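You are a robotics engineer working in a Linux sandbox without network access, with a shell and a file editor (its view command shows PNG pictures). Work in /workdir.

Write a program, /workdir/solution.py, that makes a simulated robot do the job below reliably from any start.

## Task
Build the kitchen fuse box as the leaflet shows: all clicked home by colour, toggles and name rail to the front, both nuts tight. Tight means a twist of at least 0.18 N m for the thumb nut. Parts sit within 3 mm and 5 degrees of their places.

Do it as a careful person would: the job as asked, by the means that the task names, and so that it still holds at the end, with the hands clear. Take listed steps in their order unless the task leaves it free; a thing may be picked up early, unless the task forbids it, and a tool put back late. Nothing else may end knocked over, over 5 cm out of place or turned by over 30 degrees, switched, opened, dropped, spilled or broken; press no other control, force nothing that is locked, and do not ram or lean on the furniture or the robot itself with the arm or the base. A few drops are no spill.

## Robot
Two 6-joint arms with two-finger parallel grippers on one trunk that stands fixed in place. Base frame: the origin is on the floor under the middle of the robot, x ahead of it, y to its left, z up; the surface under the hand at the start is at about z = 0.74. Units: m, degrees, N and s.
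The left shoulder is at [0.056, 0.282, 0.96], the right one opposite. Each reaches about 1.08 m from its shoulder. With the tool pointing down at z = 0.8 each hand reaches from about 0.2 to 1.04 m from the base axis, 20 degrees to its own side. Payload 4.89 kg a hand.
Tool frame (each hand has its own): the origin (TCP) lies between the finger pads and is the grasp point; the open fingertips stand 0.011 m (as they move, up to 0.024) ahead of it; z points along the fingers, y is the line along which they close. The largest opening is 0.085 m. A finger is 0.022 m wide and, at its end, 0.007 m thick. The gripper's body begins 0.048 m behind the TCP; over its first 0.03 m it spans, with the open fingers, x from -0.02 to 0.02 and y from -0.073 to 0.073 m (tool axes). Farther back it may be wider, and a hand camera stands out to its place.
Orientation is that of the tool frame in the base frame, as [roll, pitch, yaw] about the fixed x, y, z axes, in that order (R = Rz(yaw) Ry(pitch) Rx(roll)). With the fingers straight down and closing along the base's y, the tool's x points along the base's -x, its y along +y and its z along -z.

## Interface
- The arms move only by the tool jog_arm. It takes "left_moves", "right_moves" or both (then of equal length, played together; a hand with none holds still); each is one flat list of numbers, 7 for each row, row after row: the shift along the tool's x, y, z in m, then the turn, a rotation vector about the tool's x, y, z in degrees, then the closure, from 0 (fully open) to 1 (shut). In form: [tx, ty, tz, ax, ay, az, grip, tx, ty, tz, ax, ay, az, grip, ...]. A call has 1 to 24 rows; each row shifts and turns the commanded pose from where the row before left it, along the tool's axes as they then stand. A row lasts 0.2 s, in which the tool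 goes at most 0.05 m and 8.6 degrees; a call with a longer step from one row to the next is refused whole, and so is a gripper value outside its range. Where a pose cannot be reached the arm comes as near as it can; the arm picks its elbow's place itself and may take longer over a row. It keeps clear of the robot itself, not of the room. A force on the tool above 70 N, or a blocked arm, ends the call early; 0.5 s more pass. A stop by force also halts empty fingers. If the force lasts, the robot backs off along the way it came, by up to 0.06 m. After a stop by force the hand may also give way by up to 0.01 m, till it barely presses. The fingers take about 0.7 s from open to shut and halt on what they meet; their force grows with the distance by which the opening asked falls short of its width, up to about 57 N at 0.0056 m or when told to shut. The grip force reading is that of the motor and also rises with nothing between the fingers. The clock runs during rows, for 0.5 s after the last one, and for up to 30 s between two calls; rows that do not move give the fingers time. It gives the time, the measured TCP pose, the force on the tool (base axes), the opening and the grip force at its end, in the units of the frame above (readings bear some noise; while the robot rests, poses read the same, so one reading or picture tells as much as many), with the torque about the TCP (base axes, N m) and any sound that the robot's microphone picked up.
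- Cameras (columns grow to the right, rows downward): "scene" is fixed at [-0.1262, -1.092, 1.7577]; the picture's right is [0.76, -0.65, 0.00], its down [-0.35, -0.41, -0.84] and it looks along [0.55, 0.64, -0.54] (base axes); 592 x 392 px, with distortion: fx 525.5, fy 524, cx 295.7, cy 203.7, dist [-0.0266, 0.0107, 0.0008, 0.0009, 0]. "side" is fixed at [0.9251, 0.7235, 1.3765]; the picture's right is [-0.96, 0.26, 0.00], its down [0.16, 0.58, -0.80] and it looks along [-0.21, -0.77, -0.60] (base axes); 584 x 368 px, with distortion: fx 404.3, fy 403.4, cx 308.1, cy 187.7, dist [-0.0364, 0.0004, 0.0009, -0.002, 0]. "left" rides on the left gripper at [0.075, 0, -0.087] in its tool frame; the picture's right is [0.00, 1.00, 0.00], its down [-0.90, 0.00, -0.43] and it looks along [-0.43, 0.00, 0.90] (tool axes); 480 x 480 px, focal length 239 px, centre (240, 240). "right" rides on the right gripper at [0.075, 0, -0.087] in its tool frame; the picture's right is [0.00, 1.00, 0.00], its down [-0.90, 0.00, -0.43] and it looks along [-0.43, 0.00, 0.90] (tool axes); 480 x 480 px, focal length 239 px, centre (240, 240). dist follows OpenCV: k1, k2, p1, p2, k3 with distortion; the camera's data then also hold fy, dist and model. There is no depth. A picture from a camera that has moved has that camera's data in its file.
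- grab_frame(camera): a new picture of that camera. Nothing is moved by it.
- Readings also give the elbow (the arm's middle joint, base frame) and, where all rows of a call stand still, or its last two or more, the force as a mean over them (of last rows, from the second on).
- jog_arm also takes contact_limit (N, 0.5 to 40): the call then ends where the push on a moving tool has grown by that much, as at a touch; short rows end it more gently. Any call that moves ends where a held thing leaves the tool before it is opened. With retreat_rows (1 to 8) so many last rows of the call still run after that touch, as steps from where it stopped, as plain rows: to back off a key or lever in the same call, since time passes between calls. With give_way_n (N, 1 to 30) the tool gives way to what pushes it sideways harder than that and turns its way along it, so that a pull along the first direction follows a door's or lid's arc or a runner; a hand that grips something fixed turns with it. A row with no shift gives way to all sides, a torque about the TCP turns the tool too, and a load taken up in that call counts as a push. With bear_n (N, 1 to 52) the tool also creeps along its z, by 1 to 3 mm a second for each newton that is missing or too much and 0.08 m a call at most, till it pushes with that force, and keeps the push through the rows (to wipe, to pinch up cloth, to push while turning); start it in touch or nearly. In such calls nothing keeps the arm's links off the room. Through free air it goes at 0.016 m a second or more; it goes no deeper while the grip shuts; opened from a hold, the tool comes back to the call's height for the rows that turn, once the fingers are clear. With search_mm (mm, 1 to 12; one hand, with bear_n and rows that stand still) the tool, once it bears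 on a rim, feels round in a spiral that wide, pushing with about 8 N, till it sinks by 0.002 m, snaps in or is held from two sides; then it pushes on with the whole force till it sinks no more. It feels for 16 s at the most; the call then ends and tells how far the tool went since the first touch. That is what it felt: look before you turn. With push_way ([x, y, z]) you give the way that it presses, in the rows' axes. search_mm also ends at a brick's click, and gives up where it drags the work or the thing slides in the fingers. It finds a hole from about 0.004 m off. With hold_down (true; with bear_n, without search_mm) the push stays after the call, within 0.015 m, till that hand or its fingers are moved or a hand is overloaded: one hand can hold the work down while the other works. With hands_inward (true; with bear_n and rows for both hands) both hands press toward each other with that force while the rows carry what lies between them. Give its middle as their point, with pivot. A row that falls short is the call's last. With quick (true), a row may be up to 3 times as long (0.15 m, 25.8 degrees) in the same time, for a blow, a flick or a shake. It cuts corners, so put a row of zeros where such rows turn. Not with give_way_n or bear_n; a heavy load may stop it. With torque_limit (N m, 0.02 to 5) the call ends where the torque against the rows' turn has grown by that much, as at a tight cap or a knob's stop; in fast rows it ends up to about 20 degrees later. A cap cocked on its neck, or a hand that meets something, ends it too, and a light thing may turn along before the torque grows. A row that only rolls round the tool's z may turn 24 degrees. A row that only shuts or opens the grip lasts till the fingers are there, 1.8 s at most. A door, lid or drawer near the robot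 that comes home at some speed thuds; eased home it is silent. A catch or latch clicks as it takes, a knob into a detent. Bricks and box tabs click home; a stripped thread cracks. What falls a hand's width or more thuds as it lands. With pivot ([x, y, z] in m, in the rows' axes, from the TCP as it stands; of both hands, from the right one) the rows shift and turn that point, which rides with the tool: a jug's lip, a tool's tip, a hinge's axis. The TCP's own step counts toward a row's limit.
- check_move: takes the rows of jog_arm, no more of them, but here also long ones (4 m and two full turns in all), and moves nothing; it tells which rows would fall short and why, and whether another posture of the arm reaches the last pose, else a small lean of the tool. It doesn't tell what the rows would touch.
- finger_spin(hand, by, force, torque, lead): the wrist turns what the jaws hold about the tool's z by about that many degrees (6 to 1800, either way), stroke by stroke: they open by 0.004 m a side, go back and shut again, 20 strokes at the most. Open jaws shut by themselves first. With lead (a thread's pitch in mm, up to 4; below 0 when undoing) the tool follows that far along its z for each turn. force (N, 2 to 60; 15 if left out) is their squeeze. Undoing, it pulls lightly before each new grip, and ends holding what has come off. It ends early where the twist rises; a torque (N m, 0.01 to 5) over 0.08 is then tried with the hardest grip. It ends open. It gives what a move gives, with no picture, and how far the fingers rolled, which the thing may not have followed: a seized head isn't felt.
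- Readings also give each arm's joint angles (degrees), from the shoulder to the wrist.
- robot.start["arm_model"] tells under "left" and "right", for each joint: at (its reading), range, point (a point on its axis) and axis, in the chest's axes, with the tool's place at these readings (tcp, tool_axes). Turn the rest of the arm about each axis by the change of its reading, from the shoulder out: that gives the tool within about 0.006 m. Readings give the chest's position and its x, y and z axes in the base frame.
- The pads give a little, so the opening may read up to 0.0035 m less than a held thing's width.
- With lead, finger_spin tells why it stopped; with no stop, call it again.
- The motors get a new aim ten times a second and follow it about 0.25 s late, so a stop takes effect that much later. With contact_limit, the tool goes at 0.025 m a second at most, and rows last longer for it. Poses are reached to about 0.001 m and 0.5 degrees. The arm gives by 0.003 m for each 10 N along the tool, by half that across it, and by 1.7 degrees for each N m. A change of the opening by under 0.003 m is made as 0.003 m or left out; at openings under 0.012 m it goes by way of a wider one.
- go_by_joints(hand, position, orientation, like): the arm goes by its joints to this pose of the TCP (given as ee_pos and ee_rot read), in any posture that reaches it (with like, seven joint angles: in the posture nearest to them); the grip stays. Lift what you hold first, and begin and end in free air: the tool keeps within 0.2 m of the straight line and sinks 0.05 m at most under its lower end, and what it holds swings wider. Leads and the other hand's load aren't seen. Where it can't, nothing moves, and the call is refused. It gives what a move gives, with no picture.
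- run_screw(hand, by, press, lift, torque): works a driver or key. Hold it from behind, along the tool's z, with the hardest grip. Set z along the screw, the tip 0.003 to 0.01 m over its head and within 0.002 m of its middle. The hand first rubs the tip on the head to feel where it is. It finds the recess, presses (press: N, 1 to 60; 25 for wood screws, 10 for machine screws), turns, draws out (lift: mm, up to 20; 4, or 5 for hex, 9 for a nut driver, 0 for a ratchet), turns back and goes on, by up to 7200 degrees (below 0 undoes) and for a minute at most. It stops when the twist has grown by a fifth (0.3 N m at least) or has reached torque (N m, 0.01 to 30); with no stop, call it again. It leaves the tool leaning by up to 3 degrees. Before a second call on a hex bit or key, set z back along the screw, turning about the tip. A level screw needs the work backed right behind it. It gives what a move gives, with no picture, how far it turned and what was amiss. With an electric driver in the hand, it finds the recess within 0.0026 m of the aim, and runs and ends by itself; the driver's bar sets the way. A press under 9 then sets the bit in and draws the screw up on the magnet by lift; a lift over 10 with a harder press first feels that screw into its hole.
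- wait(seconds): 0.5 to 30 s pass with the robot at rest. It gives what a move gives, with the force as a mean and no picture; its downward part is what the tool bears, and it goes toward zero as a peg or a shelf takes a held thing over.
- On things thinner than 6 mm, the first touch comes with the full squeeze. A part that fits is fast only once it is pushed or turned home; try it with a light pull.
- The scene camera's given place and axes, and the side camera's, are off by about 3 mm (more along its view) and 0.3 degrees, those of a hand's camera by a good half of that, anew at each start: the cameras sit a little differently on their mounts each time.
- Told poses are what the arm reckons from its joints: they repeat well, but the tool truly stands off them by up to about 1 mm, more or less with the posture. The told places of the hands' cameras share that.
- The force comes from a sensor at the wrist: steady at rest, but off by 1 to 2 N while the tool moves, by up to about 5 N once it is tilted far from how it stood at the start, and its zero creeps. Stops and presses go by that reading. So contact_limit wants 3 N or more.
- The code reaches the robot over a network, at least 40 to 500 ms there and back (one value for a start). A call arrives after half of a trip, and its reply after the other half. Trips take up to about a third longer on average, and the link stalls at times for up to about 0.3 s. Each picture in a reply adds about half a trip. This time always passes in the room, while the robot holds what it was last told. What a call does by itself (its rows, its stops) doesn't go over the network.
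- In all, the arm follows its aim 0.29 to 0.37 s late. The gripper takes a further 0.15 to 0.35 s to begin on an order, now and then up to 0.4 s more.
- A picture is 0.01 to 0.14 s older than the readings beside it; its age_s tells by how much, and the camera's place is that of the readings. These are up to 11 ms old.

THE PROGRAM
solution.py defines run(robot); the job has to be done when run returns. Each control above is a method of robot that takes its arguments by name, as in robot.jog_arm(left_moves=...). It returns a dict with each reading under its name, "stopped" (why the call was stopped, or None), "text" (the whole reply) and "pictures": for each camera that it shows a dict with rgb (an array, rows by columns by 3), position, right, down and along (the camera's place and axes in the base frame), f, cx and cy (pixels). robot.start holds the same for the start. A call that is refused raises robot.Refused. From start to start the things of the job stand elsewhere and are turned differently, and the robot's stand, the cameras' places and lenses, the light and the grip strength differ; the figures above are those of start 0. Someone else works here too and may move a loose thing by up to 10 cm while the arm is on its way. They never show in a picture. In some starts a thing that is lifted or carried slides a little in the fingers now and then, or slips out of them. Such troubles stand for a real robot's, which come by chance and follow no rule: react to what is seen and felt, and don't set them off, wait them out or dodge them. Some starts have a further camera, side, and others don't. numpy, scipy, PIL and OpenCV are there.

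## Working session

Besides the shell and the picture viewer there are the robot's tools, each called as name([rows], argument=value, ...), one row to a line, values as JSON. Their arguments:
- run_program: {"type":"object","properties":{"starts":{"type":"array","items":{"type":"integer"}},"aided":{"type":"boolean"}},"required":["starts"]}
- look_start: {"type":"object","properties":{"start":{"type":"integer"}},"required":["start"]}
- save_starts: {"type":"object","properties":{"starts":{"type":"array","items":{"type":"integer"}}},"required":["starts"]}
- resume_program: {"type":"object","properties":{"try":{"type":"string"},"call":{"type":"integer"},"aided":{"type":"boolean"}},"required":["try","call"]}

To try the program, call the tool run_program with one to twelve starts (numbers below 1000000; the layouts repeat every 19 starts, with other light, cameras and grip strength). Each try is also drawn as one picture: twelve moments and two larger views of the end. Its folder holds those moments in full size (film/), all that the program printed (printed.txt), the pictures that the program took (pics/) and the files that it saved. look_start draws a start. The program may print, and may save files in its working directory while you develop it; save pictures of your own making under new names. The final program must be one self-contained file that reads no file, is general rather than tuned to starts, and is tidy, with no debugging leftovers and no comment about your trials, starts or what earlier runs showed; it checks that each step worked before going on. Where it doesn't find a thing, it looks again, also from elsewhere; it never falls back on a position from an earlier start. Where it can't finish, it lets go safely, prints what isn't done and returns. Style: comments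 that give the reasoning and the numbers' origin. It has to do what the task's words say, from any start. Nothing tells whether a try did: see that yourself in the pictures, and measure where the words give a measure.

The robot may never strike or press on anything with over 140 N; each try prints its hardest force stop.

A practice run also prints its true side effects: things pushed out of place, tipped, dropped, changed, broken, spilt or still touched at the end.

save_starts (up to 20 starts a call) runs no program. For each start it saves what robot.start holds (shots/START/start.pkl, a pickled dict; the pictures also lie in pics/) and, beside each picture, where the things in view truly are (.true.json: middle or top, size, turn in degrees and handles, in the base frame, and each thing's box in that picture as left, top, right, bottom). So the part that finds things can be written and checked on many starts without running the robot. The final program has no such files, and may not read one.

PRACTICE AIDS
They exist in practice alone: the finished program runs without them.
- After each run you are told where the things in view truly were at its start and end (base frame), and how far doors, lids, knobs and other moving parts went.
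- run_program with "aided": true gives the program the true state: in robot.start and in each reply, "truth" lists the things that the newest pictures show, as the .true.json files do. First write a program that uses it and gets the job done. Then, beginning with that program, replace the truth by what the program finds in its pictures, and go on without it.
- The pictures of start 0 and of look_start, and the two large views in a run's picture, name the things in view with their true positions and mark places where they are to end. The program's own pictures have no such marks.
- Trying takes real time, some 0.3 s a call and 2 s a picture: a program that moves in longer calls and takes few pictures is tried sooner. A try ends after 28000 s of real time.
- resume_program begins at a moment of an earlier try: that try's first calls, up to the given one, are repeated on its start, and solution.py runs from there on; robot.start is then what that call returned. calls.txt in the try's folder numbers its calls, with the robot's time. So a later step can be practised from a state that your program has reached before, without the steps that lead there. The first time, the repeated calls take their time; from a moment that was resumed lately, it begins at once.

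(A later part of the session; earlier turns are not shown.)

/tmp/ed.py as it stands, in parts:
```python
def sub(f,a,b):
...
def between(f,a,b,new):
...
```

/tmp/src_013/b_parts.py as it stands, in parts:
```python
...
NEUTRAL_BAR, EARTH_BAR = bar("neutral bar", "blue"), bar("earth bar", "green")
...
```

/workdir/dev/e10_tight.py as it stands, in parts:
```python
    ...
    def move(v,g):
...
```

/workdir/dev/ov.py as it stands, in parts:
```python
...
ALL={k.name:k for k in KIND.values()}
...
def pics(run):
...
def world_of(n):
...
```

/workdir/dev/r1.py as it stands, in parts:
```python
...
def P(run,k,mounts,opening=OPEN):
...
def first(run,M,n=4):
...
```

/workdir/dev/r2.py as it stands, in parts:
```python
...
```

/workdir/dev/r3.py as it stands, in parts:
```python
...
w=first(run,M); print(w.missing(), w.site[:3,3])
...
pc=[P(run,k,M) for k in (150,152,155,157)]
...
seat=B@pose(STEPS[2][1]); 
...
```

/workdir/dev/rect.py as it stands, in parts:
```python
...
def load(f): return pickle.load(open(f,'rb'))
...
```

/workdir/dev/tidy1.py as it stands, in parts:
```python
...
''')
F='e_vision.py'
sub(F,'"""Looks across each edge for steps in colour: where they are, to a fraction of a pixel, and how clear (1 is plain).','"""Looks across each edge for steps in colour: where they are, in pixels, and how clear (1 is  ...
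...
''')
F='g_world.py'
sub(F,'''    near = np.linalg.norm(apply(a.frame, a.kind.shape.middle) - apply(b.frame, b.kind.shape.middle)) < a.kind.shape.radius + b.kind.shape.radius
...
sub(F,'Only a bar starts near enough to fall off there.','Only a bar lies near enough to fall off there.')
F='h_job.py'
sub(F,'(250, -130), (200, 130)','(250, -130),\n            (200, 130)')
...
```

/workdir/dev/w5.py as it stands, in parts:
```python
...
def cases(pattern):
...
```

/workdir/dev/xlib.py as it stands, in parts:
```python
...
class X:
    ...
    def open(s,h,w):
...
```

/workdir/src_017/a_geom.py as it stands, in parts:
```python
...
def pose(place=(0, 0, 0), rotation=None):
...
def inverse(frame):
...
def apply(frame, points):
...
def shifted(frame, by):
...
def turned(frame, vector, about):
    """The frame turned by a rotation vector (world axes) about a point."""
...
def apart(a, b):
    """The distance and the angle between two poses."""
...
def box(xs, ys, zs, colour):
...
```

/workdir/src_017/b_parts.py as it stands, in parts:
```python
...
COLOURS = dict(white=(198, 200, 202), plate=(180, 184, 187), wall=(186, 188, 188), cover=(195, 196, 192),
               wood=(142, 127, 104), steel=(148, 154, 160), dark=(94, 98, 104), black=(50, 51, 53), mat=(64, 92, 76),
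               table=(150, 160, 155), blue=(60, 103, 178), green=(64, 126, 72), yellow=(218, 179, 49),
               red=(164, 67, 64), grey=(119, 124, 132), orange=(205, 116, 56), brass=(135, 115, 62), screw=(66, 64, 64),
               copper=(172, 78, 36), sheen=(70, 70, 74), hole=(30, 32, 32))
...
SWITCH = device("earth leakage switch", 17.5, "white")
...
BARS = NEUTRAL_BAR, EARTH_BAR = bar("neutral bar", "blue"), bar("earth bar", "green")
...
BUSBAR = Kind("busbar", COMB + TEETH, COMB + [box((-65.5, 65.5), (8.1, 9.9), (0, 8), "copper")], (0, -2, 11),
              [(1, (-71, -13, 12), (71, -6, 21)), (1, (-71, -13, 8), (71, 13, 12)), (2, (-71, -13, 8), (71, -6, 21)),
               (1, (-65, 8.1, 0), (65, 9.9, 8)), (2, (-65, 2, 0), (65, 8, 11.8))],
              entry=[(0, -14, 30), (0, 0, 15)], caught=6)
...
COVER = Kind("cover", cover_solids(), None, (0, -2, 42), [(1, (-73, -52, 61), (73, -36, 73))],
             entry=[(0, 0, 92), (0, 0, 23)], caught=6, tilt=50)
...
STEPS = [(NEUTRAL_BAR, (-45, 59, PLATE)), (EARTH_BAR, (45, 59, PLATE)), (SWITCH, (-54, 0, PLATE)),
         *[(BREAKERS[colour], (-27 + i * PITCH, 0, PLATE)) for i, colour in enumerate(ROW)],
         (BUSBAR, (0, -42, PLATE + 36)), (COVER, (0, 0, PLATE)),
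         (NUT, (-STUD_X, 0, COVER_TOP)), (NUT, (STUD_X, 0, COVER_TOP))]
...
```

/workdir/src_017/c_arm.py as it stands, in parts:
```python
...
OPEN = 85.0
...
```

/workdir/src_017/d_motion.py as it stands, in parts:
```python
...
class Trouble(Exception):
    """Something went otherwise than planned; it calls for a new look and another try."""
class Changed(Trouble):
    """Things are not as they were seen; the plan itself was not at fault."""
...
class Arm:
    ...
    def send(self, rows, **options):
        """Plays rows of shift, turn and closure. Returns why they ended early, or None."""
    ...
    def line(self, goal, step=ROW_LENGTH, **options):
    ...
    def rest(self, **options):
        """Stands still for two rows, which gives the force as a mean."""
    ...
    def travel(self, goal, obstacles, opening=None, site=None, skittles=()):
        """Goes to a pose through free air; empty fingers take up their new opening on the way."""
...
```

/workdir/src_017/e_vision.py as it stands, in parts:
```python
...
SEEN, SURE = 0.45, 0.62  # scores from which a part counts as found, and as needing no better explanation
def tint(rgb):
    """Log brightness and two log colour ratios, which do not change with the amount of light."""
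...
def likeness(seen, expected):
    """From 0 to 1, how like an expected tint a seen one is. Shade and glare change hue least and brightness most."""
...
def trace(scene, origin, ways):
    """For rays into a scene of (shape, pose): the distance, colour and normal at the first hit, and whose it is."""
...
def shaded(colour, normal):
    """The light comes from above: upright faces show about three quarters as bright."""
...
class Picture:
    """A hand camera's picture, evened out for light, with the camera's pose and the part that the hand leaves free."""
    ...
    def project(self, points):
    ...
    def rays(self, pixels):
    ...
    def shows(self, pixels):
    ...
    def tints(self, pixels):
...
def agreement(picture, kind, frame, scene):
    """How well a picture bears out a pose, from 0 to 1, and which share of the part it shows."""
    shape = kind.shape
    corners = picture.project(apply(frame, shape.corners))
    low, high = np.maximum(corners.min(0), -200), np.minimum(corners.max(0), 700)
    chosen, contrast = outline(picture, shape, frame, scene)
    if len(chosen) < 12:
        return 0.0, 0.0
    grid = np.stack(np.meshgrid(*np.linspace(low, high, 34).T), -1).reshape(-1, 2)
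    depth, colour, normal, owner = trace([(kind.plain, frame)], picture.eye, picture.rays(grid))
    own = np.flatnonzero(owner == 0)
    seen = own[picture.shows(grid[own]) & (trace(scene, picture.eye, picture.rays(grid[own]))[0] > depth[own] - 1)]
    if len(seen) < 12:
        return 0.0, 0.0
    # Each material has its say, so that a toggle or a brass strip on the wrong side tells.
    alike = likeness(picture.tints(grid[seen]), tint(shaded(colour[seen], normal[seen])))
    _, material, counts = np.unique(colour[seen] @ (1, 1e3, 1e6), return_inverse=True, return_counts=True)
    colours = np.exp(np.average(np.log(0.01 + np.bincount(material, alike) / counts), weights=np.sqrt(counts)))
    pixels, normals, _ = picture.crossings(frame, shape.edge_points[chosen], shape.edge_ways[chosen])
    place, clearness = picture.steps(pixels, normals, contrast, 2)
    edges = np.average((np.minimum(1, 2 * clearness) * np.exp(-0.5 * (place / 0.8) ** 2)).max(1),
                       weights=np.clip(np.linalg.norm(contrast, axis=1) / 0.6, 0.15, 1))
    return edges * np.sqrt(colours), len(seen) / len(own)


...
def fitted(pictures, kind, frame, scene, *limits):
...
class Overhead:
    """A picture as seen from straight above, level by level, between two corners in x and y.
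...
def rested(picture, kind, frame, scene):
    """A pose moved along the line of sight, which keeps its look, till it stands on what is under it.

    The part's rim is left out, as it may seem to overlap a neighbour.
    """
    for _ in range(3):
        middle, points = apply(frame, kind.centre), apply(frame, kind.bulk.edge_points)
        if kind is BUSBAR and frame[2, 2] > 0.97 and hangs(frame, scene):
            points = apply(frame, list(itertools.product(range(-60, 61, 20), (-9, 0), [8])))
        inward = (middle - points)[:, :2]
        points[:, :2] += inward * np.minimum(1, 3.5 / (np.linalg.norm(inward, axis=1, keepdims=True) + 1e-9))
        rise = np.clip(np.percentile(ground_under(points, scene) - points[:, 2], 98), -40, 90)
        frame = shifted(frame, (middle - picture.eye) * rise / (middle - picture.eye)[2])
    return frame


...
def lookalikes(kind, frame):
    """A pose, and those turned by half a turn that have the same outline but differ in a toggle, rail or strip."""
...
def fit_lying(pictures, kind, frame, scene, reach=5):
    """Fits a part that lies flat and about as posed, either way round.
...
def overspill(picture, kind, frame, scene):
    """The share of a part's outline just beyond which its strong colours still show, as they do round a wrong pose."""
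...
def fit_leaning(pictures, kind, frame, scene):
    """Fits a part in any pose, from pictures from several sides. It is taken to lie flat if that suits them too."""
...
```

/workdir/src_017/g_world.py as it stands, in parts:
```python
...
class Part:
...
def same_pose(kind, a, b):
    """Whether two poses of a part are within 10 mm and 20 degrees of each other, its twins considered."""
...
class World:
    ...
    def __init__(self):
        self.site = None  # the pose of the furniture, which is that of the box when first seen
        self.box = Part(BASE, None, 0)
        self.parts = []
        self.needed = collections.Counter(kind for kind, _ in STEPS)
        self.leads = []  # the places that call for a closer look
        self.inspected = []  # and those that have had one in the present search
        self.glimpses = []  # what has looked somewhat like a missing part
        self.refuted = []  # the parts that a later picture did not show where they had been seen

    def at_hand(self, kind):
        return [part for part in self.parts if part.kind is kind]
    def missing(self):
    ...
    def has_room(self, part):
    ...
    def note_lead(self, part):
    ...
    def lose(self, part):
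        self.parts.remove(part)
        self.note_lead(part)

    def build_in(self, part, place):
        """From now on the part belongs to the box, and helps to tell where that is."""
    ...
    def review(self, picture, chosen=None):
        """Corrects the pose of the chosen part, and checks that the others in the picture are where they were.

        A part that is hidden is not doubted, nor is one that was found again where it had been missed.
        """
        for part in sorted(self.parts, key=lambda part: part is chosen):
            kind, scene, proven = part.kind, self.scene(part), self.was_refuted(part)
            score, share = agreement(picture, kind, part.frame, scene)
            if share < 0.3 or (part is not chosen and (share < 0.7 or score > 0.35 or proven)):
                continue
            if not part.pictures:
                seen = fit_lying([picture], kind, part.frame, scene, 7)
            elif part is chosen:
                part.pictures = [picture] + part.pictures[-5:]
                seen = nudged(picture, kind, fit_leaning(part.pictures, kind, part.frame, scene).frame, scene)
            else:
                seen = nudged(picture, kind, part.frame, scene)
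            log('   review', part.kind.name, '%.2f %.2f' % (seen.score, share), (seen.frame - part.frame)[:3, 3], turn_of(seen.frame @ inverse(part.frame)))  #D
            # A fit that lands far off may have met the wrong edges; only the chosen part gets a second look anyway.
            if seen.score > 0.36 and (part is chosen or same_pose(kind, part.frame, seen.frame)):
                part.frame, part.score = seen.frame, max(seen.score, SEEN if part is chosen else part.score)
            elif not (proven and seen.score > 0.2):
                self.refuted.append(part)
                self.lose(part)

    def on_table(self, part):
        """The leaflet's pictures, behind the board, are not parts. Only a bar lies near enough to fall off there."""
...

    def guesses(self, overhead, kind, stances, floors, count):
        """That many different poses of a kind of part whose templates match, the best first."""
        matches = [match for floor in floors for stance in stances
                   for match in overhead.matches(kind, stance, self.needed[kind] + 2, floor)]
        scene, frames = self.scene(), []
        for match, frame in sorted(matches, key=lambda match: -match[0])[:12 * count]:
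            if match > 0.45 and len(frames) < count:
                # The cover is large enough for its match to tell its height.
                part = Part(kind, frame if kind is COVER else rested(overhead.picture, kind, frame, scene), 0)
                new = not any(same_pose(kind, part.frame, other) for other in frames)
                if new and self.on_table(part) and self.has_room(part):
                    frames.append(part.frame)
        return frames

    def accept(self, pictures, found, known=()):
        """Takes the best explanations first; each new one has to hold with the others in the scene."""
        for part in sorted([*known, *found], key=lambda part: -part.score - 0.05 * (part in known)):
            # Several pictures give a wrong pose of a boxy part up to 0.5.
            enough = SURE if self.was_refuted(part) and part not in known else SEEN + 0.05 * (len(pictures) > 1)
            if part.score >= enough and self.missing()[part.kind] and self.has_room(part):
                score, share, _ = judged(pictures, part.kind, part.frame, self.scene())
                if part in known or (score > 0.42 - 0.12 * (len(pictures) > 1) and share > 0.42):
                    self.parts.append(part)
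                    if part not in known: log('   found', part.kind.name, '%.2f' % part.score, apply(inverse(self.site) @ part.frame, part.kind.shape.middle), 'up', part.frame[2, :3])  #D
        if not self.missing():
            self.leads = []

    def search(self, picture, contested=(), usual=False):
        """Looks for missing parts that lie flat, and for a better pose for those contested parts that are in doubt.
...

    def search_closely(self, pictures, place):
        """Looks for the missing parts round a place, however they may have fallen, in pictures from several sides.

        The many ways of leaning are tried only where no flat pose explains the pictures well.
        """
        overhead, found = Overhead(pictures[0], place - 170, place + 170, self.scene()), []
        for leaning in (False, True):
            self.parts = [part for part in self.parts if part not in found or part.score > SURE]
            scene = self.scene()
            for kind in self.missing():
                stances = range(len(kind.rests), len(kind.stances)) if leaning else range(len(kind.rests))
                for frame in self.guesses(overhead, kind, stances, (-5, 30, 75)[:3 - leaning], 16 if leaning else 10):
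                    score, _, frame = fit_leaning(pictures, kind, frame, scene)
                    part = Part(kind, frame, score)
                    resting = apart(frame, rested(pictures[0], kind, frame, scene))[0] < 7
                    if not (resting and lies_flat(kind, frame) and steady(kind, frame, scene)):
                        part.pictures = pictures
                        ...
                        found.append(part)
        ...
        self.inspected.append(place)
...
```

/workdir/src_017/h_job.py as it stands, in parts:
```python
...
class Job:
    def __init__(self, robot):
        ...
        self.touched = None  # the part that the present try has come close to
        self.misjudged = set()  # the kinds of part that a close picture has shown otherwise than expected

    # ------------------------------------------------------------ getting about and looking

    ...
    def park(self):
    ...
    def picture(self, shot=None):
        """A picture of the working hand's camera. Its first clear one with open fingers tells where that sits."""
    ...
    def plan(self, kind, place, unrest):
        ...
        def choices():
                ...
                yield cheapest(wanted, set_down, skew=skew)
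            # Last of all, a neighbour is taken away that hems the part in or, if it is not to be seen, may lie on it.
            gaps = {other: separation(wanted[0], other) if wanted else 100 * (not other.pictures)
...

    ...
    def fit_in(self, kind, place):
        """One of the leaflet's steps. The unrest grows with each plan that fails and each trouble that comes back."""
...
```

```bash
cd /workdir/dev; export OMP_NUM_THREADS=1 OPENBLAS_NUM_THREADS=1; cat w2.py; python - <<'E'
import pickle,sys
from ov import *
C=pickle.load(open('../tmp/cases.pkl','rb')); print(len(C),sorted({c[0][:3] for c in C}))
E
(python w5.py mod 2 0 > ../tmp/w5_base0.txt 2>&1 &); (python w5.py mod 2 1 > ../tmp/w5_base1.txt 2>&1 &); sleep 5
```

```text
# replay the survey pictures of a run with the present code
from ov import *
data.LAST["log"]=lambda *a:None
for run in sys.argv[1:]:
    P=pics(run); w=World(); t=time.time(); out=run; L=int(run.split('start')[1])%19
    ks=[k for k in sorted(P) if not P[k][0]['load'] and P[k][0]['opening']>84 and P[k][0]['t']<32][:4]
    pc=[Picture(P[k][1],P[k][0]['mount'],85) for k in ks]
    w.find_box(pc[0]); w.site=w.box.frame; out+=f' box {w.box.score:.2f} {w.box.frame[:2,3]-BOX[L]}'
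    for p in pc[1:]:
        w.search(p,w.parts,usual=True); out+=f' m{sum(w.missing().values())}'
    T=[(KIND[t['name']],np.array(t['centre'])*1000) for t in truth_of(L) if t['name'] in KIND]
    for p in w.parts:
        d=min(np.linalg.norm(apply(p.frame,p.kind.shape.middle)-c) for k,c in T if k is p.kind)
        if d>4 or p.score<SURE: out+=f' [{p.kind.name} {p.score:.2f} d{d:.0f}]'
    print(out,[k.name for k in w.missing()],len(w.leads),[[apply(inverse(w.site),(*q,0))[:2] for q in w.likely_places(k)] for k in w.missing()],'%.0fs'%(time.time()-t),flush=True)
51 ['015']
```

```bash
cd /workdir/dev; cat > _ed.py <<'E'
from ed import *
sub('e_vision.py',"itertools.product(range(-60, 61, 20), (-9, 0), [8])","itertools.product(range(-60, 61, 20), range(-9, 13, 7), [8])")
sub('g_world.py',"""                part.frame, part.score = seen.frame, max(seen.score, SEEN if part is chosen else part.score)
""","""                # From afar a picture can bear a pose out, but not better it.
                if part is chosen or np.linalg.norm(part.frame[:3, 3] - picture.eye) < 350:
                    part.frame, part.score = seen.frame, max(seen.score, SEEN if part is chosen else part.score)
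""")
sub('g_world.py',"""        self.refuted = []  # the parts that a later picture did not show where they had been seen
""","""        self.refuted = []  # the parts that a later picture did not show where they had been seen
        self.last_known = {}  # for each kind, the pose in which one was lost
""")
sub('g_world.py',"""        self.parts.remove(part)
        self.note_lead(part)
""","""        self.parts.remove(part)
        self.last_known[part.kind] = part.frame
        self.note_lead(part)
""")
between('g_world.py',"    def guesses(self","    def accept(",'''    def guesses(self, overhead, kind, stances, floors, count):
        """That many different poses of a kind of part whose templates match, the best first.

        A stance's later matches rank lower, or a plain one that suits any pale patch would crowd out the rest.
        """
        matches, scene, frames = [], self.scene(), []
        for stance in stances:
            own = [match for floor in floors for match in overhead.matches(kind, stance, self.needed[kind] + 2, floor)]
            matches += [(match - 0.02 * rank, frame)
                        for rank, (match, frame) in enumerate(sorted(own, key=lambda match: -match[0])) if match > 0.45]
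        for _, frame in sorted(matches, key=lambda match: -match[0])[:12 * count]:
            if len(frames) < count:
                # The cover is large enough for its match to tell its height.
                part = Part(kind, frame if kind is COVER else rested(overhead.picture, kind, frame, scene), 0)
                new = not any(same_pose(kind, part.frame, other) for other in frames)
                if new and self.on_table(part) and self.has_room(part):
                    frames.append(part.frame)
        return frames

    def short_falls(self, picture, kind, place):
        """The poses round a place in which a lost part would be if it had only dropped a little way and stayed so."""
        frame = self.last_known.get(kind)
        if frame is None or np.linalg.norm(frame[:2, 3] - place) > 100:
            return []
        offsets = itertools.product((0, -9, 9), (0, -9, 9), [0])  # as far apart as a fit reaches
        return [rested(picture, kind, shifted(frame, offset), self.scene()) for offset in offsets]

''')
sub('g_world.py',"""                for frame in self.guesses(overhead, kind, stances, (-5, 30, 75)[:3 - leaning], 16 if leaning else 10):
""","""                frames = self.guesses(overhead, kind, stances, (-5, 30, 75)[:3 - leaning], 16 if leaning else 10)
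                for frame in frames + ([] if leaning else self.short_falls(pictures[0], kind, place)):
""")
sub('g_world.py',"""        \"\"\"Takes the best explanations first; each new one has to hold with the others in the scene.\"\"\"
        for part in sorted([*known, *found], key=lambda part: -part.score - 0.05 * (part in known)):
""","""        \"\"\"Takes the best explanations first; each new one has to hold with the others in the scene.

        A leaning pose has more freedom to suit the pictures than a flat one, so it has to suit them better.
        \"\"\"
        def merit(part):
            return part.score + 0.05 * (part in known) - 0.04 * bool(part.pictures)

        for part in sorted([*known, *found], key=merit, reverse=True):
""")
sub('h_job.py',"""        self.misjudged = set()  # the kinds of part that a close picture has shown otherwise than expected
""","""        self.misjudged = set()  # the kinds of part that a close picture has shown otherwise than expected
        self.doubted = set()  # and those that have had a second look because no hand seemed to get at them
""")
sub('h_job.py',"""            # Last of all, a neighbour""","""            if wanted and kind not in self.doubted:
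                self.doubted.add(kind)
                for part in wanted:
                    world.lose(part)
                raise Changed("the %s seems to be out of reach" % kind.name)
            # Last of all, a neighbour""")
E
python _ed.py; export OMP_NUM_THREADS=1 OPENBLAS_NUM_THREADS=1; sed -i '/^place=seat/,$d' r3.py; cat >> r3.py <<'E'
place=seat[:2,3]
for mem in (0,1):
    w.last_known={SWITCH:shifted(seat,15*Z)} if mem else {}
    w.parts=[p for p in w.parts if p.kind is not SWITCH]; t=time.time()
    w.search_closely(pc,place); print(mem,w.missing(),time.time()-t)
E
python r3.py; python r2.py | head -20 | awk 'NR%3==1'; cat ../tmp/w5_base?.txt | wc -l
```

```text
Counter() [804.69  -1.68 750.7 ]
   box 0.71 1.00 [-0.9  -0.63 -0.94] [-0.03  0.05  0.22]
0 Counter({<Kind object at 0x7f8a0272f0e0>: 1}) 53.43359041213989
   found earth leakage switch 0.77 [-55.24  10.59  66.06] up [-0.   -0.12  0.99]
1 Counter() 32.08370542526245
[-315.85  -89.24   12.71] 0.87 [-314.96  -81.8    12.68] [0.01 0.05 0.12]
[-315.9   -86.25   12.71] 0.87 [-315.36  -81.81   12.71] [ 0.   -0.    0.13]
[-315.96  -83.25   12.71] 0.86 [-314.95  -81.8    12.67] [0.   0.02 0.12]
[-316.02  -80.25   12.71] 0.86 [-314.95  -81.8    12.67] [0.01 0.02 0.13]
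[-316.08  -77.25   12.71] 0.86 [-314.95  -81.8    12.67] [0.01 0.02 0.12]
[-316.14  -74.25   12.71] 0.87 [-315.38  -81.8    12.72] [ 0.   -0.01  0.13]
[-316.19  -71.25   12.71] 0.87 [-315.38  -81.81   12.72] [ 0.   -0.01  0.13]
23
```

```bash
cd /workdir/dev; export OMP_NUM_THREADS=1 OPENBLAS_NUM_THREADS=1; sed -i '/^place=seat/,$d' r3.py; cat >> r3.py <<'E'
place=seat[:2,3]
for j in (0,3):
  ov=Overhead(pc[j],place-170,place+170,scene)
  for f in w.guesses(ov,SWITCH,range(len(SWITCH.rests)),(-5,30,75),10):
    s=fit_leaning(pc,SWITCH,f,scene); print(apply(inverse(B)@f,SWITCH.centre),f[2,:3],'-> %.2f'%s.score,apply(inverse(B)@s.frame,SWITCH.centre),s.frame[2,:3])
  for fl in (-5,30):
    m,f=ov.matches(SWITCH,0,1,fl)[0]
    for nm,g in (('raw',f),('rested',rested(pc[j],SWITCH,f,scene))):
        s=fit_leaning(pc,SWITCH,g,scene); print(nm,m,apply(inverse(B)@g,SWITCH.centre),'-> %.2f'%s.score,apply(inverse(B)@s.frame,SWITCH.centre),s.frame[2,:3])
E
python r3.py; cat ../tmp/w5_base?.txt | wc -l
```

```text
Counter() [804.69  -1.68 750.7 ]
   box 0.71 1.00 [-0.9  -0.63 -0.94] [-0.03  0.05  0.22]
[-2.96 -4.45 72.04] [ 0.   -0.2  -0.98] -> 0.24 [-1.75 -2.12 67.12] [-0.1   0.1  -0.99]
[ 9.85 -0.2  72.6 ] [ 0.   -0.77 -0.64] -> 0.26 [ 9.46 -2.54 61.11] [ 0.06 -0.62 -0.78]
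[ 3.11 -2.68 72.59] [ 0.    0.77 -0.64] -> 0.24 [ 3.13 -2.84 71.46] [-0.11  0.65 -0.75]
[ 9.85 -0.2  72.6 ] [ 0.    0.77 -0.64] -> 0.35 [11.61 -1.8  58.72] [ 0.05 -0.58 -0.81]
[ 0.63 -2.68 72.59] [ 0.   -0.77 -0.64] -> 0.22 [ 3.71 -1.47 64.7 ] [-0.11  0.64 -0.76]
[-34.17 -40.87  65.35] [ 0.   -0.2  -0.98] -> 0.25 [-35.46 -36.52  61.57] [-0.05 -0.26 -0.96]
[-4.35 -2.67 73.21] [ 0. -1.  0.] -> 0.18 [-4.01 -6.97 72.3 ] [-0.01 -1.    0.05]
[-19.08  -5.58  72.04] [ 0.   -0.2  -0.98] -> 0.17 [-22.7    1.84  75.23] [ 0.14 -0.22 -0.97]
[-26.72  -7.61  72.59] [ 0.   -0.77 -0.64] -> 0.21 [-30.22  -7.48  72.66] [ 0.01  0.83 -0.56]
[-54.11  15.68  73.27] [0. 0. 1.] -> 0.36 [-53.    20.41  64.1 ] [0.02 0.13 0.99]
raw 0.5316455696202531 [-53.97  20.    25.91] -> 0.24 [-52.06  16.85  43.04] [0.03 0.06 1.  ]
rested 0.5316455696202531 [-54.31  13.77  71.73] -> 0.77 [-54.35  10.67  61.01] [-0.   -0.12  0.99]
raw 0.5358649789029536 [-54.    17.48  60.91] -> 0.77 [-54.35  10.67  61.01] [-0.   -0.12  0.99]
rested 0.5358649789029536 [-54.11  15.68  73.27] -> 0.36 [-53.    20.41  64.1 ] [0.02 0.13 0.99]
[-11.78  10.09  72.04] [ 0.   -0.2  -0.98] -> 0.19 [-7.55  4.01 72.01] [-0.22 -0.16 -0.96]
[-25.84  46.99  83.65] [ 0.   -0.2  -0.98] -> 0.11 [-30.43  47.43  90.86] [ 0.03  0.1  -0.99]
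[-54.12  14.25  62.23] [0. 0. 1.] -> 0.77 [-54.35  10.67  61.01] [-0.   -0.12  0.99]
[-26.68  15.09  72.59] [ 0.   -0.77 -0.64] -> 0.23 [-25.93  17.86  73.85] [ 0.03  0.81 -0.58]
[-21.06  47.    83.69] [ 0.    0.77 -0.64] -> 0.16 [-24.05  46.91  90.  ] [ 0.07  0.75 -0.65]
[ 5.06 44.62 82.41] [ 0.   -0.2  -0.98] -> 0.10 [ 2.5  42.55 93.25] [-0.05 -0.25 -0.97]
[-54.16  36.06  88.48] [ 0. -1.  0.] -> 0.17 [-52.33  43.11  87.77] [-0.03 -0.99 -0.1 ]
[ 3.13 10.07 72.59] [ 0.   -0.77 -0.64] -> 0.20 [ 2.99  9.36 74.35] [-0.04  0.65 -0.76]
[-54.13  10.17  73.21] [0. 1. 0.] -> 0.25 [-53.11  11.25  71.  ] [0.08 1.   0.03]
[-11.33  51.99  80.74] [ 0.    0.77 -0.64] -> 0.08 [-9.28 55.55 85.69] [-0.01 -0.77 -0.63]
raw 0.5780590717299577 [-53.99  10.    25.91] -> 0.24 [-54.06  12.94  21.29] [-0.08  0.    1.  ]
rested 0.5780590717299577 [-54.12  14.25  62.23] -> 0.77 [-54.35  10.67  61.01] [-0.   -0.12  0.99]
raw 0.5527426160337553 [-54.01  12.48  60.91] -> 0.77 [-54.35  10.67  61.01] [-0.   -0.12  0.99]
rested 0.5527426160337553 [-54.02  12.64  62.21] -> 0.77 [-54.35  10.67  61.01] [-0.   -0.12  0.99]
28
```

```bash
cd /workdir/dev; cat > _ed.py <<'E'
from ed import *
between('g_world.py',"    def search_closely(","            self.parts = [part for part in self.parts if part not in found or",'''    def search_closely(self, pictures, place):
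        """Looks for the missing parts round a place, however they may have fallen, in pictures from several sides.

        The many ways of leaning, and then another picture's templates, are tried only while a part is in doubt.
        """
        first, last = (Overhead(pictures[i], place - 170, place + 170, self.scene()) for i in (0, -1))
        found = []
        for overhead, leaning in ((first, False), (first, True), (last, False)):
''')
sub('g_world.py',"""                for frame in frames + ([] if leaning else self.short_falls(pictures[0], kind, place)):
""","""                if overhead is first and not leaning:
                    frames += self.short_falls(pictures[0], kind, place)
                for frame in frames:
""")
E
python _ed.py; export OMP_NUM_THREADS=1 OPENBLAS_NUM_THREADS=1; cat > b3.py <<'E'
# margin between a bar's pose and its flipped / upside-down lookalikes, with and without a foreign-colour factor
from ov import *
data.LAST['log']=lambda *a:None
np.set_printoptions(precision=2,suppress=True,linewidth=150)
def foreign(picture,kind,frame):
    c=picture.project(apply(frame,kind.shape.corners)); grid=np.stack(np.meshgrid(*np.linspace(c.min(0),c.max(0),34).T),-1).reshape(-1,2)
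    _,colour,normal,owner=trace([(kind.plain,frame)],picture.eye,picture.rays(grid)); seen=np.flatnonzero((owner==0)&picture.shows(grid))
    t=picture.tints(grid[seen]); alike=likeness(t,tint(shaded(colour[seen],normal[seen])))
    strong=kind.plain.colours[np.linalg.norm(tint(kind.plain.colours)[:,1:],axis=1)>0.3]
    return np.mean(likeness(t[:,None],tint(0.87*strong)).max(1)>alike+0.25)
D=pickle.load(open('../tmp/bars.pkl','rb')); cur=None; R=[]
for run,k,name,f0,f,sc in D:
    if f[2,2]>.5: continue
    if run!=cur: PP=pics(run); cur=run
    n,s=PP[k]; pic=Picture(s,n['mount'],n['opening']); K=ALL[name]; w=world_of(n); scene=w.scene(*w.at_hand(K))
    row=[]
    for o in lookalikes(K,f)[:2]:
        r=fitted([pic],K,o,scene,(8,8,.3,.2,.2,8),7); row+=[r.score,foreign(pic,K,r.frame),overspill(pic,K,r.frame,scene)]
    R.append(row+[np.linalg.norm(pic.eye-f[:3,3]),k,int(run.split('start')[1]),apart(f0,f)[1]>90 and apart(f0@K.twins[1],f)[1]>90])
pickle.dump(np.array(R),open('../tmp/b3.pkl','wb'))
E
time python b3.py; python - <<'E'
import pickle,numpy as np
np.set_printoptions(precision=2,suppress=True,linewidth=150)
R=pickle.load(open('../tmp/b3.pkl','rb')); print(len(R),'flipped vs prior',R[:,9].sum())
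print('right foreign',np.percentile(R[:,1],(50,90,99)),'spill',np.percentile(R[:,2],(50,90,99)),'wrong foreign',np.percentile(R[:,4],(10,50,90)),'spill',np.percentile(R[:,5],(10,50,90)))
a=R[:,0]/R[:,3]
for nm,b in (('now',a),('foreign',a*(1-R[:,1])/(1-R[:,4])),('spill',a*(1-R[:,2])/(1-R[:,5])),('both',a*(1-R[:,1])/(1-R[:,4])*(1-R[:,2])/(1-R[:,5]))): print(nm,np.percentile(b,(0,2,5,10,25,50)))
print(R[np.argsort(a)[:14]])
E
```

```text
Traceback (most recent call last):
  File "/workdir/dev/b3.py", line 20, in <module>
    pickle.dump(np.array(R),open('../tmp/b3.pkl','wb'))
                ~~~~~~~~^^^
ValueError: setting an array element with a sequence. The requested array has an inhomogeneous shape after 1 dimensions. The detected shape was (270,) + inhomogeneous part.

real	1m12.600s
user	0m42.521s
sys	0m0.645s
Traceback (most recent call last):
  File "<stdin>", line 3, in <module>
FileNotFoundError: [Errno 2] No such file or directory: '../tmp/b3.pkl'
```

```bash
cd /workdir/dev; export OMP_NUM_THREADS=1 OPENBLAS_NUM_THREADS=1; sed -i 's/if f\[2,2\]>.5: continue/if abs(f[2,1])<.9: continue/' b3.py; python b3.py; cat > b4.py <<'E'
import pickle,numpy as np
np.set_printoptions(precision=2,suppress=True,linewidth=150)
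R=pickle.load(open('../tmp/b3.pkl','rb')); print(len(R),'flipped vs prior',R[:,9].sum())
print('right foreign',np.percentile(R[:,1],(50,90,99)),'spill',np.percentile(R[:,2],(50,90,99)),'wrong foreign',np.percentile(R[:,4],(10,50,90)),'spill',np.percentile(R[:,5],(10,50,90)))
a=R[:,0]/R[:,3]
for nm,b in (('now',a),('foreign',a*(1-R[:,1])/(1-R[:,4])),('spill',a*(1-R[:,2])/(1-R[:,5])),('both',a*(1-R[:,1])/(1-R[:,4])*(1-R[:,2])/(1-R[:,5]))): print(nm,np.percentile(b,(0,2,5,10,25,50)))
print(R[np.argsort(a)[:14]])
E
python b4.py; cat ../tmp/w5_base?.txt | wc -l
```

```text
265 flipped vs prior 1.0
right foreign [0.   0.02 0.04] spill [0.   0.16 0.26] wrong foreign [0.03 0.18 0.33] spill [0.   0.08 0.38]
now [1.01 1.13 1.32 1.57 2.1  2.67]
foreign [0.92 1.33 1.61 1.88 2.42 3.16]
spill [0.98 1.13 1.36 1.9  2.46 3.19]
both [0.92 1.37 1.85 2.19 2.95 3.93]
[[  0.55   0.     0.02   0.55   0.14   0.   235.57   7.   227.     0.  ]
 [  0.54   0.12   0.02   0.52   0.     0.02 222.76   7.   246.     1.  ]
 [  0.54   0.     0.02   0.51   0.09   0.02 238.26  12.   265.     0.  ]
 [  0.55   0.     0.02   0.51   0.11   0.   235.28   7.   265.     0.  ]
 [  0.66   0.     0.     0.59   0.13   0.   239.96  17.   265.     0.  ]
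 [  0.63   0.01   0.     0.56   0.21   0.   195.91  13.   257.     0.  ]
 [  0.6    0.03   0.     0.53   0.41   0.   186.97  14.   263.     0.  ]
 [  0.66   0.04   0.     0.53   0.4    0.   191.14  36.   246.     0.  ]
 [  0.58   0.05   0.     0.46   0.43   0.   189.46  18.   264.     0.  ]
 [  0.67   0.     0.     0.53   0.11   0.   212.57  19.   227.     0.  ]
 [  0.57   0.02   0.     0.45   0.38   0.   188.72  15.   232.     0.  ]
 [  0.7    0.05   0.     0.54   0.36   0.   190.38  41.   246.     0.  ]
 [  0.74   0.     0.     0.56   0.15   0.   204.08  28.   246.     0.  ]
 [  0.59   0.     0.     0.44   0.     0.03 277.6   42.   241.     0.  ]]
39
```

```bash
cd /workdir/dev; cat > _ed.py <<'E'
from ed import *
sub('e_vision.py',"""    alike = likeness(picture.tints(grid[seen]), tint(shaded(colour[seen], normal[seen])))
""","""    tints = picture.tints(grid[seen])
    alike = likeness(tints, tint(shaded(colour[seen], normal[seen])))
""")
sub('e_vision.py',"""weights=np.sqrt(counts)))
""","""weights=np.sqrt(counts)))
    if kind in BARS:  # a pose that hides the strip is caught out by brass that shows all the same
        colours *= np.mean(likeness(tints, tint(np.array(COLOURS["brass"]))) < alike + 0.25) ** 2
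""")
E
python _ed.py; export OMP_NUM_THREADS=1 OPENBLAS_NUM_THREADS=1; sed -i '/^K=NEUTRAL/,$d' r4.py; cat >> r4.py <<'E'
K=NEUTRAL_BAR
def d(f): return '%s up %s'%(apply(inverse(S)@f,K.centre),f[2,:3])
for ks in ((49,52,54,56),(68,71,73,75),(81,83,86,88),(106,108,110,112)):
    pc=[P(run,k,M) for k in ks]; place=apply(S,(148,-222,0))[:2]; w.needed[SWITCH]=0
    w.search_closely(pc,place); p=w.at_hand(K)[0]; print(ks[0],'%.2f'%p.score,d(p.frame),bool(p.pictures)); w.parts.remove(p)
    if ks[0]==49: T=p.frame
for k in (43,46):
    for o in lookalikes(K,T): s=fit_lying([P(run,k,M)],K,o,w.scene(),7); print(k,'%.2f'%s.score,d(s.frame))
E
python r4.py;  cat ../tmp/w5_base?.txt | wc -l
```

```text
49 0.60 [ 149.06 -225.18   -3.69] up [ 0.  1. -0.] False
68 0.61 [ 149.94 -225.05   -3.76] up [ 0.  1. -0.] False
81 0.60 [ 149.97 -225.04   -3.79] up [ 0.  1. -0.] False
106 0.66 [ 157.26 -228.63   -3.8 ] up [-0.  1. -0.] False
43 0.37 [ 149.72 -225.28   -3.81] up [0. 1. 0.]
43 0.37 [ 149.73 -225.28   -3.81] up [0. 1. 0.]
46 0.53 [ 149.69 -225.43   -3.75] up [-0.  1. -0.]
46 0.53 [ 149.69 -225.42   -3.75] up [-0.  1. -0.]
51
```

```bash
cd /workdir/dev; cat > _ed.py <<'E'
from ed import *
sub('e_vision.py',"""        colours *= np.mean(likeness(tints, tint(np.array(COLOURS["brass"]))) < alike + 0.25) ** 2
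""","""        brass = np.array(COLOURS["brass"])
        colours *= np.mean((colour[seen] == brass).all(1) | (likeness(tints, tint(brass)) < alike + 0.25)) ** 2
""")
E
python _ed.py; export OMP_NUM_THREADS=1 OPENBLAS_NUM_THREADS=1; python r4.py | tail -4; (python w5.py mod 2 0 > ../tmp/w5_new0.txt 2>&1 &); (python w5.py mod 2 1 > ../tmp/w5_new1.txt 2>&1 &); cat ../tmp/w5_base?.txt | sort -n | cut -c1-150; cat log0.py lg.sh
```

```text
43 0.47 [ 149.71 -225.29   -3.8 ] up [0. 1. 0.]
43 0.47 [ 149.73 -225.28   -3.81] up [0. 1. 0.]
46 0.53 [ 149.69 -225.43   -3.75] up [-0.  1. -0.]
46 0.53 [ 149.69 -225.42   -3.75] up [-0.  1. -0.]
0 228 8  busbar(20) 0.77 d3 a1;   8s
1 228 14  cover(0) 0.85 d3 a0;   5s
2 228 19  cover(5) 0.81 d2 a1 L;  ['LOST thumb nut', 'LOST thumb nut'] 14s
3 228 23  thumb nut(0) 0.67 d2 a0; thumb nut(0) 0.63 d2 a0;   2s
4 228 33  thumb nut(0) 0.59 d3 a0;   9s
5 228 42  thumb nut(0) 0.60 d2 a0;   9s
6 229 8  busbar(20) 0.65 d2 a2 L;   7s
7 229 14  cover(0) 0.88 d2 a0;   5s
8 229 24  thumb nut(0) 0.74 d1 a0;   3s
9 229 38  thumb nut(0) 0.75 d2 a0;   3s
10 229 43  thumb nut(0) 0.80 d1 a0;   2s
11 229 48  thumb nut(0) 0.68 d1 a0;   4s
12 230 8  busbar(20) 0.64 d2 a2 L;   11s
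13 230 14  cover(4) 0.53 d2 a3 L;   34s
14 230 28  thumb nut(0) 0.78 d1 a0;   5s
15 230 34  blue breaker(0) 0.77 d1 a0; grey breaker(0) 0.82 d1 a0;   21s
16 231 8  earth leakage switch(25) 0.86 d2 a0 L;   72s
17 231 17  yellow breaker(0) 0.76 d1 a0;   6s
18 231 26  blue breaker(25) 0.78 d1 a0 L;   67s
19 231 35  blue breaker(0) 0.75 d1 a0;   7s
20 231 44  grey breaker(90) 0.75 d1 a0;   9s
21 231 53  grey breaker(90) 0.76 d0 a0;   7s
22 231 64  red breaker(0) 0.75 d1 a0;   8s
23 232 10  earth leakage switch(90) 0.82 d1 a0 L;   6s
24 232 16  neutral bar(0) 0.56 d1 a0;   15s
25 232 26  earth bar(0) 0.61 d1 a0;   14s
26 235 8  neutral bar(88) 0.61 d2 a1 L;   20s
27 235 35  earth leakage switch(90) 0.73 d2 a0;   7s
28 235 40  blue breaker(0) 0.76 d1 a0;   4s
29 240 12  yellow breaker(90) 0.68 d1 a0; ['EXTRA grey breaker', 'EXTRA blue breaker', 'EXTRA red breaker'] ['LOST grey breaker', 'LOST grey breaker',
30 240 16  grey breaker(90) MISSED   15s
31 240 60  yellow breaker(0) 0.65 d1 a0;   28s
32 241 8  earth leakage switch(9) 0.77 d1 a0 L;   10s
33 241 17  yellow breaker(67) 0.62 d1 a2 L;  ['LOST grey breaker', 'LOST red breaker', 'LOST blue breaker'] 105s
34 241 21  blue breaker(70) 0.60 d1 a0 L; grey breaker(90) MISSED red breaker(66) 0.55 d0 a8 L BAD;   86s
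35 241 53  blue breaker(0) 0.76 d1 a0;   39s
36 242 12  busbar(123) 0.67 d1 a7 L;   12s
37 244 9  earth leakage switch(90) 0.77 d1 a0 L;   10s
38 244 15  busbar(20) 0.59 d2 a1;   38s
39 244 21  cover(6) 0.79 d3 a1 L;  ['LOST thumb nut'] 13s
40 244 25  thumb nut(0) 0.56 d3 a0;   6s
41 244 44  thumb nut(90) 0.72 d2 a0;   2s
42 244 58  thumb nut(0) 0.68 d2 a0;   2s
43 246 8  neutral bar(94) 0.69 d3 a1 L;   6s
44 246 14  neutral bar(90) 0.68 d2 a0;   3s
45 246 24  cover(4) 0.84 d2 a0 L;   3s
46 246 30  earth bar(90) 0.87 d6 a90 BAD;   4s
47 246 37  thumb nut(0) 0.61 d1 a0;   11s
48 246 45  earth bar(0) 0.66 d2 a0;   3s
49 246 54  yellow breaker(0) 0.73 d2 a0; blue breaker(0) 0.78 d2 a0;   11s
50 246 59  earth leakage switch(99) 0.84 d3 a0 L;   17s
#!/bin/bash
# lg.sh run [from-t] [to-t] [grep -v pattern]
sed '/Traceback/,$d' /workdir/runs/$1/log.txt | awk -v a=${2:-0} -v b=${3:-9999} '$1>=a && $1<=b' | grep -Ev "${4:-XXXX}" | sed -E 's/ +/ /g; s/\[ /[/g; s/ \]/]/g; s/^ //; s/\.[0-9] c[0-9]+//; s/-0\.([] ])/0\1/g; s/([0-9])\.([] ])/\1\2/g; s/(\.[0-9])[0-9]([] ][^a-z0-9]|\])/\1\2/g; s/stopped in row//; s/; the commanded pose is now the measured one//' | cut -c1-170
```

```bash
cd /workdir/dev; cat > e11.py <<'E'

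# ---- experiment: chosen steps, with the part let go just over its place
_RCD = [[646,-197],[685,-136],[605,-250],[705,-250],[661,-361],[844,134],[521,-296],[780,-95],[596,-113],[747,-269],[602,-145],[506,-33],[755,-150],[755,-200],[879,-266],[736,-318],[513,19],[664,-177],[818,-250]]
_A = ([0,1,2,3,4], [0,1,2,3,4])
_PLAN = {0: _A, 1: _A, 8: _A, 10: _A,
         2: (range(2,10), [2,5,8,9]), 3: (range(2,10), [2,4,8,9]), 12: (range(2,10), [3,7,8,9]), 13: (range(2,10), [2,6,8,9]), 15: (range(2,10), [2,3,8,9]),
         6: (range(2,12), [9,10,11]), 11: (range(2,12), [9,10,11]), 16: (range(2,12), [8,10,11])}
_D = dict(drop=False, rng=None)
_seat = Job.seat
def _seat2(self, move, place):
    if not _D['drop']: return _seat(self, move, place)
    _D['drop'] = False
    arm, world, kind, rng = self.arm, self.world, move.part.kind, _D['rng']
    spot = min([place @ t for t in kind.twins], key=lambda s: apart(world.box.frame @ s, move.target)[1])
    at = lambda o: world.box.frame @ shifted(spot, o) @ inverse(arm.hold)
    self.travel(at(kind.entry[0]))
    off = kind.entry[-1] + (rng.uniform(0, 3) if len(kind.entry) > 2 else rng.uniform(-5, 5), rng.uniform(-8, 8), 0)
    if len(kind.entry) > 2:
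        off[2] += 2; off[1] -= rng.choice([0, 0, 25])
    if kind is COVER: off = np.array([rng.uniform(-4, 4), rng.uniform(-4, 4), rng.uniform(60, 85)])
    if kind is BUSBAR: off[1] = rng.uniform(-8, 2); off[2] += 5
    goal = at(off); goal = turned(goal, world.box.frame[:3, 0] * rng.uniform(-5, 5), goal[:3, 3])
    arm.line(goal, contact_limit=5)
    log('DROP', kind.name, off, (inverse(world.box.frame) @ move.part.frame - spot)[:3, 3])
    c = max(0, 1 - (arm.width + 9) / OPEN)
    arm.send([[0, 0, 0, 0, 0, 0, c]] * 3 + [[0, 0, -14, 0, 0, 0, c]] * 2 + [[0, 0, 0, 0, 0, 0, 1]])
    raise Trouble('drop failed')
def _screw2(self, place): self.arm.load = None
Job.seat, Job.screw_down = _seat2, _screw2
def _build(self):
    c = [np.array(t['centre'][:2]) * 1000 for t in self.robot.start['truth'] if t['name'] == 'earth leakage switch']
    L = int(np.linalg.norm(np.array(_RCD) - c[0], axis=1).argmin()) if c else 0
    log('LAYOUT', L); _D['rng'] = np.random.default_rng(100 + L)
    for self.arm in self.arms:
        self.picture(self.robot.start["pictures"][self.arm.side])
        if self.arm is self.arms[0]: self.park()
    steps, drops = _PLAN.get(L, _A); _S['built'] = []
    for i in steps:
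        kind, place = STEPS[i]; log('STEP', kind.name); _D['drop'] = i in drops
        self.fit_in(kind, pose(place)); self.done += 1; _S['built'] = _S['built'] + [i]
Job.build = _build
_LIMIT = 950
E
cat toy.py | head -70; sleep 420; cat ../tmp/w5_new?.txt | wc -l
```

```text
# toy world with rendered pictures: runs the whole program offline to find logic errors. usage: toy.py layout seed droprate [first step] [last step]
from p1 import *
import traceback; R_=Rotation
G=data.LAST
class Toy(Mock):
    def __init__(s,L,seed,rate):
        super().__init__(L); s.rng=np.random.default_rng(seed); s.rate=rate
        _,job=setup(L,seed%2); s.things=job.world.parts; s.box=job.world.site; s.held=None; s.heard=''; s.spun=0; s.cpu=0; s.sunk=0
        s.start=dict(s.start); s.start['pictures']={h:s.shot(h) for h in s.T}
    def tool(s,h): return pose(s.T[h][0]*1000,s.T[h][1])
    def scene(s,wo=None): return [(WORKPLACE,s.box),(BASE.shape,s.box)]+[(p.kind.shape,p.frame) for p in s.things if p is not wo]
    def shot(s,h):
        t0=time.process_time(); cam=s.tool(h)@CAMERA; u=np.indices((480,480))[::-1].reshape(2,-1).T+0.5
        rays=unit(np.c_[(u-240)/239,np.ones(len(u))])@cam[:3,:3].T; im=np.zeros((len(u),3)); sc=s.scene()
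        for i in range(0,len(u),20000):
            _,c,n,_=trace(sc,cam[:3,3],rays[i:i+20000]); im[i:i+20000]=shaded(c,n)*(1+0.08*n[:,:1]+0.04*n[:,1:2])
        im=cv2.GaussianBlur(im.reshape(480,480,3),(0,0),0.7)+s.rng.normal(0,3,(480,480,3)); s.cpu+=time.process_time()-t0
        return dict(rgb=im.clip(0,255).astype(np.uint8),position=cam[:3,3]/1000,right=cam[:3,0],down=cam[:3,1],along=cam[:3,2],f=239.,cx=240.,cy=240.)
    def grab_frame(s,camera): s.t+=.4; return dict(pictures={camera:s.shot(camera)})
    def seat_of(s,p):
        for k,pl in STEPS:
            f=s.box@pose(pl)
            if k is p.kind and np.linalg.norm((f-p.frame)[:2,3])<3 and p.frame[2,2]>.99: return f
    def floor(s,p):
        f=s.seat_of(p)
        if f is not None: return p.frame[2,3]-f[2,3]-(max(0,7.9-s.spun/360) if p.kind is NUT else 0 if p.kind is COVER or getattr(p,'home',0) else 1.2)
        pts=apply(p.frame,p.kind.bulk.edge_points); return (pts[:,2]-ground_under(pts,[(Shape2,s.box)])).min()
    def fall(s,p):
        c=apply(p.frame,p.kind.centre)
        for i in range(200):
            r=p.kind.rests[s.rng.integers(p.kind is BUSBAR,len(p.kind.rests))] if p.kind is not COVER else p.kind.rests[0]
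            f=pose((*(c[:2]+s.rng.normal(0,20+i,2)),MAT+50),turn(s.rng.uniform(0,360)*Z))@r; pts=apply(f,p.kind.bulk.edge_points); g=ground_under(pts,s.scene(p))
            if np.ptp(g)<1 and g.min()>MAT-12 and g.max()<MAT+1: break
        p.frame=shifted(f,(g-pts[:,2]).max()*Z); print('  fell',p.kind.name,(inverse(s.box)@p.frame)[:3,3],p.frame[2,:3])
    def jog_arm(s,**k):
        h='left' if 'left_moves' in k else 'right'; rows=np.reshape(k[h+'_moves'],(-1,7)); stopped=None; heard=''; s.calls+=1; s.t+=.8; assert 1<=len(rows)<=24
        drop=s.rng.integers(len(rows)) if s.held and len(rows)>11 and not k.get('torque_limit') and s.rng.random()<s.rate else -1
        for i,r in enumerate(rows):
            assert np.linalg.norm(r[:3])<=.05 and (np.linalg.norm(r[3:6])<=8.6 or not r[:5].any() and abs(r[5])<=24) and 0<=r[6]<=1,r
            n=int(np.linalg.norm(r[:3])/.001)+1 if s.held and len(rows)<8 else 1; s.t+=max(.2,np.linalg.norm(r[:3])/.025*('contact_limit' in k))
            for _ in range(n):
                p,R=s.T[h]; s.T[h]=(p+R@r[:3]/n,R@R_.from_rotvec(r[3:6]/n,degrees=True).as_matrix())
                up=min(s.sunk,max(0,(R@r[:3])[2]/n)); s.sunk-=up; s.T[h]=(s.T[h][0]-up*Z,s.T[h][1])
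                if s.held:
                    part,hold=s.held; part.frame=s.tool(h)@hold
                    if part.kind is NUT and s.seat_of(part) is not None and not r[:5].any():
                        s.spun+=r[5]
                        if s.spun>7.9*360 and k.get('torque_limit'): stopped='torque'
                    gap=s.floor(part) if len(rows)<8 else 1
                    if gap<-0.01 and (R@r[:3])[2]<0:
                        if 'contact_limit' not in k and s.seat_of(part) is not None and part.kind not in (NUT,COVER): part.home=1; heard='heard: snap'; gap=min(0,s.floor(part))
                        s.T[h]=(s.T[h][0]-gap*Z/1000,s.T[h][1]); part.frame=s.tool(h)@hold
                        if 'contact_limit' in k: stopped='touch'; break
                        s.sunk-=gap/1000
            want=.085*(1-r[6])
            if i==drop and s.held: part=s.held[0]; s.held=None; s.fall(part); s.w[h]=0; stopped='left'; break
            if s.held and want>s.w[h]+.001:
                part=s.held[0]; s.held=None
                if s.seat_of(part) is None and s.floor(part)>4: print('  released at',(inverse(s.box)@part.frame)[:3,3],part.frame[2,:3]); s.fall(part)
                elif part.kind is not NUT and s.seat_of(part) is not None: part.frame=shifted(part.frame,-s.floor(part)*Z)
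                elif part.kind is NUT and s.seat_of(part) is not None: part.frame=shifted(part.frame,-s.floor(part)*Z)
            if not s.held:
                if want<s.w[h]-.002 and (r[6]==1 or len(rows)==1):
                    for part in s.things:
                        q=apply(inverse(s.tool(h))@part.frame,SKIN(part.kind)); tip=reach_of_tips(20); q=q[(abs(q[:,0])<11)&(q[:,2]<tip-1)&(q[:,2]>tip-37)&(abs(q[:,1])<s.w[h]*500+.5)]
                        if len(q) and s.w[h]>.05 or len(q) and np.ptp(q[:,1])>3:
                            for _ in range(2):
                                tip=reach_of_tips(min(85,np.ptp(q[:,1]))); q=apply(inverse(s.tool(h))@part.frame,SKIN(part.kind)); q=q[(abs(q[:,0])<11)&(q[:,2]<tip-1)&(q[:,2]>tip-37)&(abs(q[:,1])<s.w[h]*500+.5)]
                                if not len(q): break
                            if not len(q): continue
51
```

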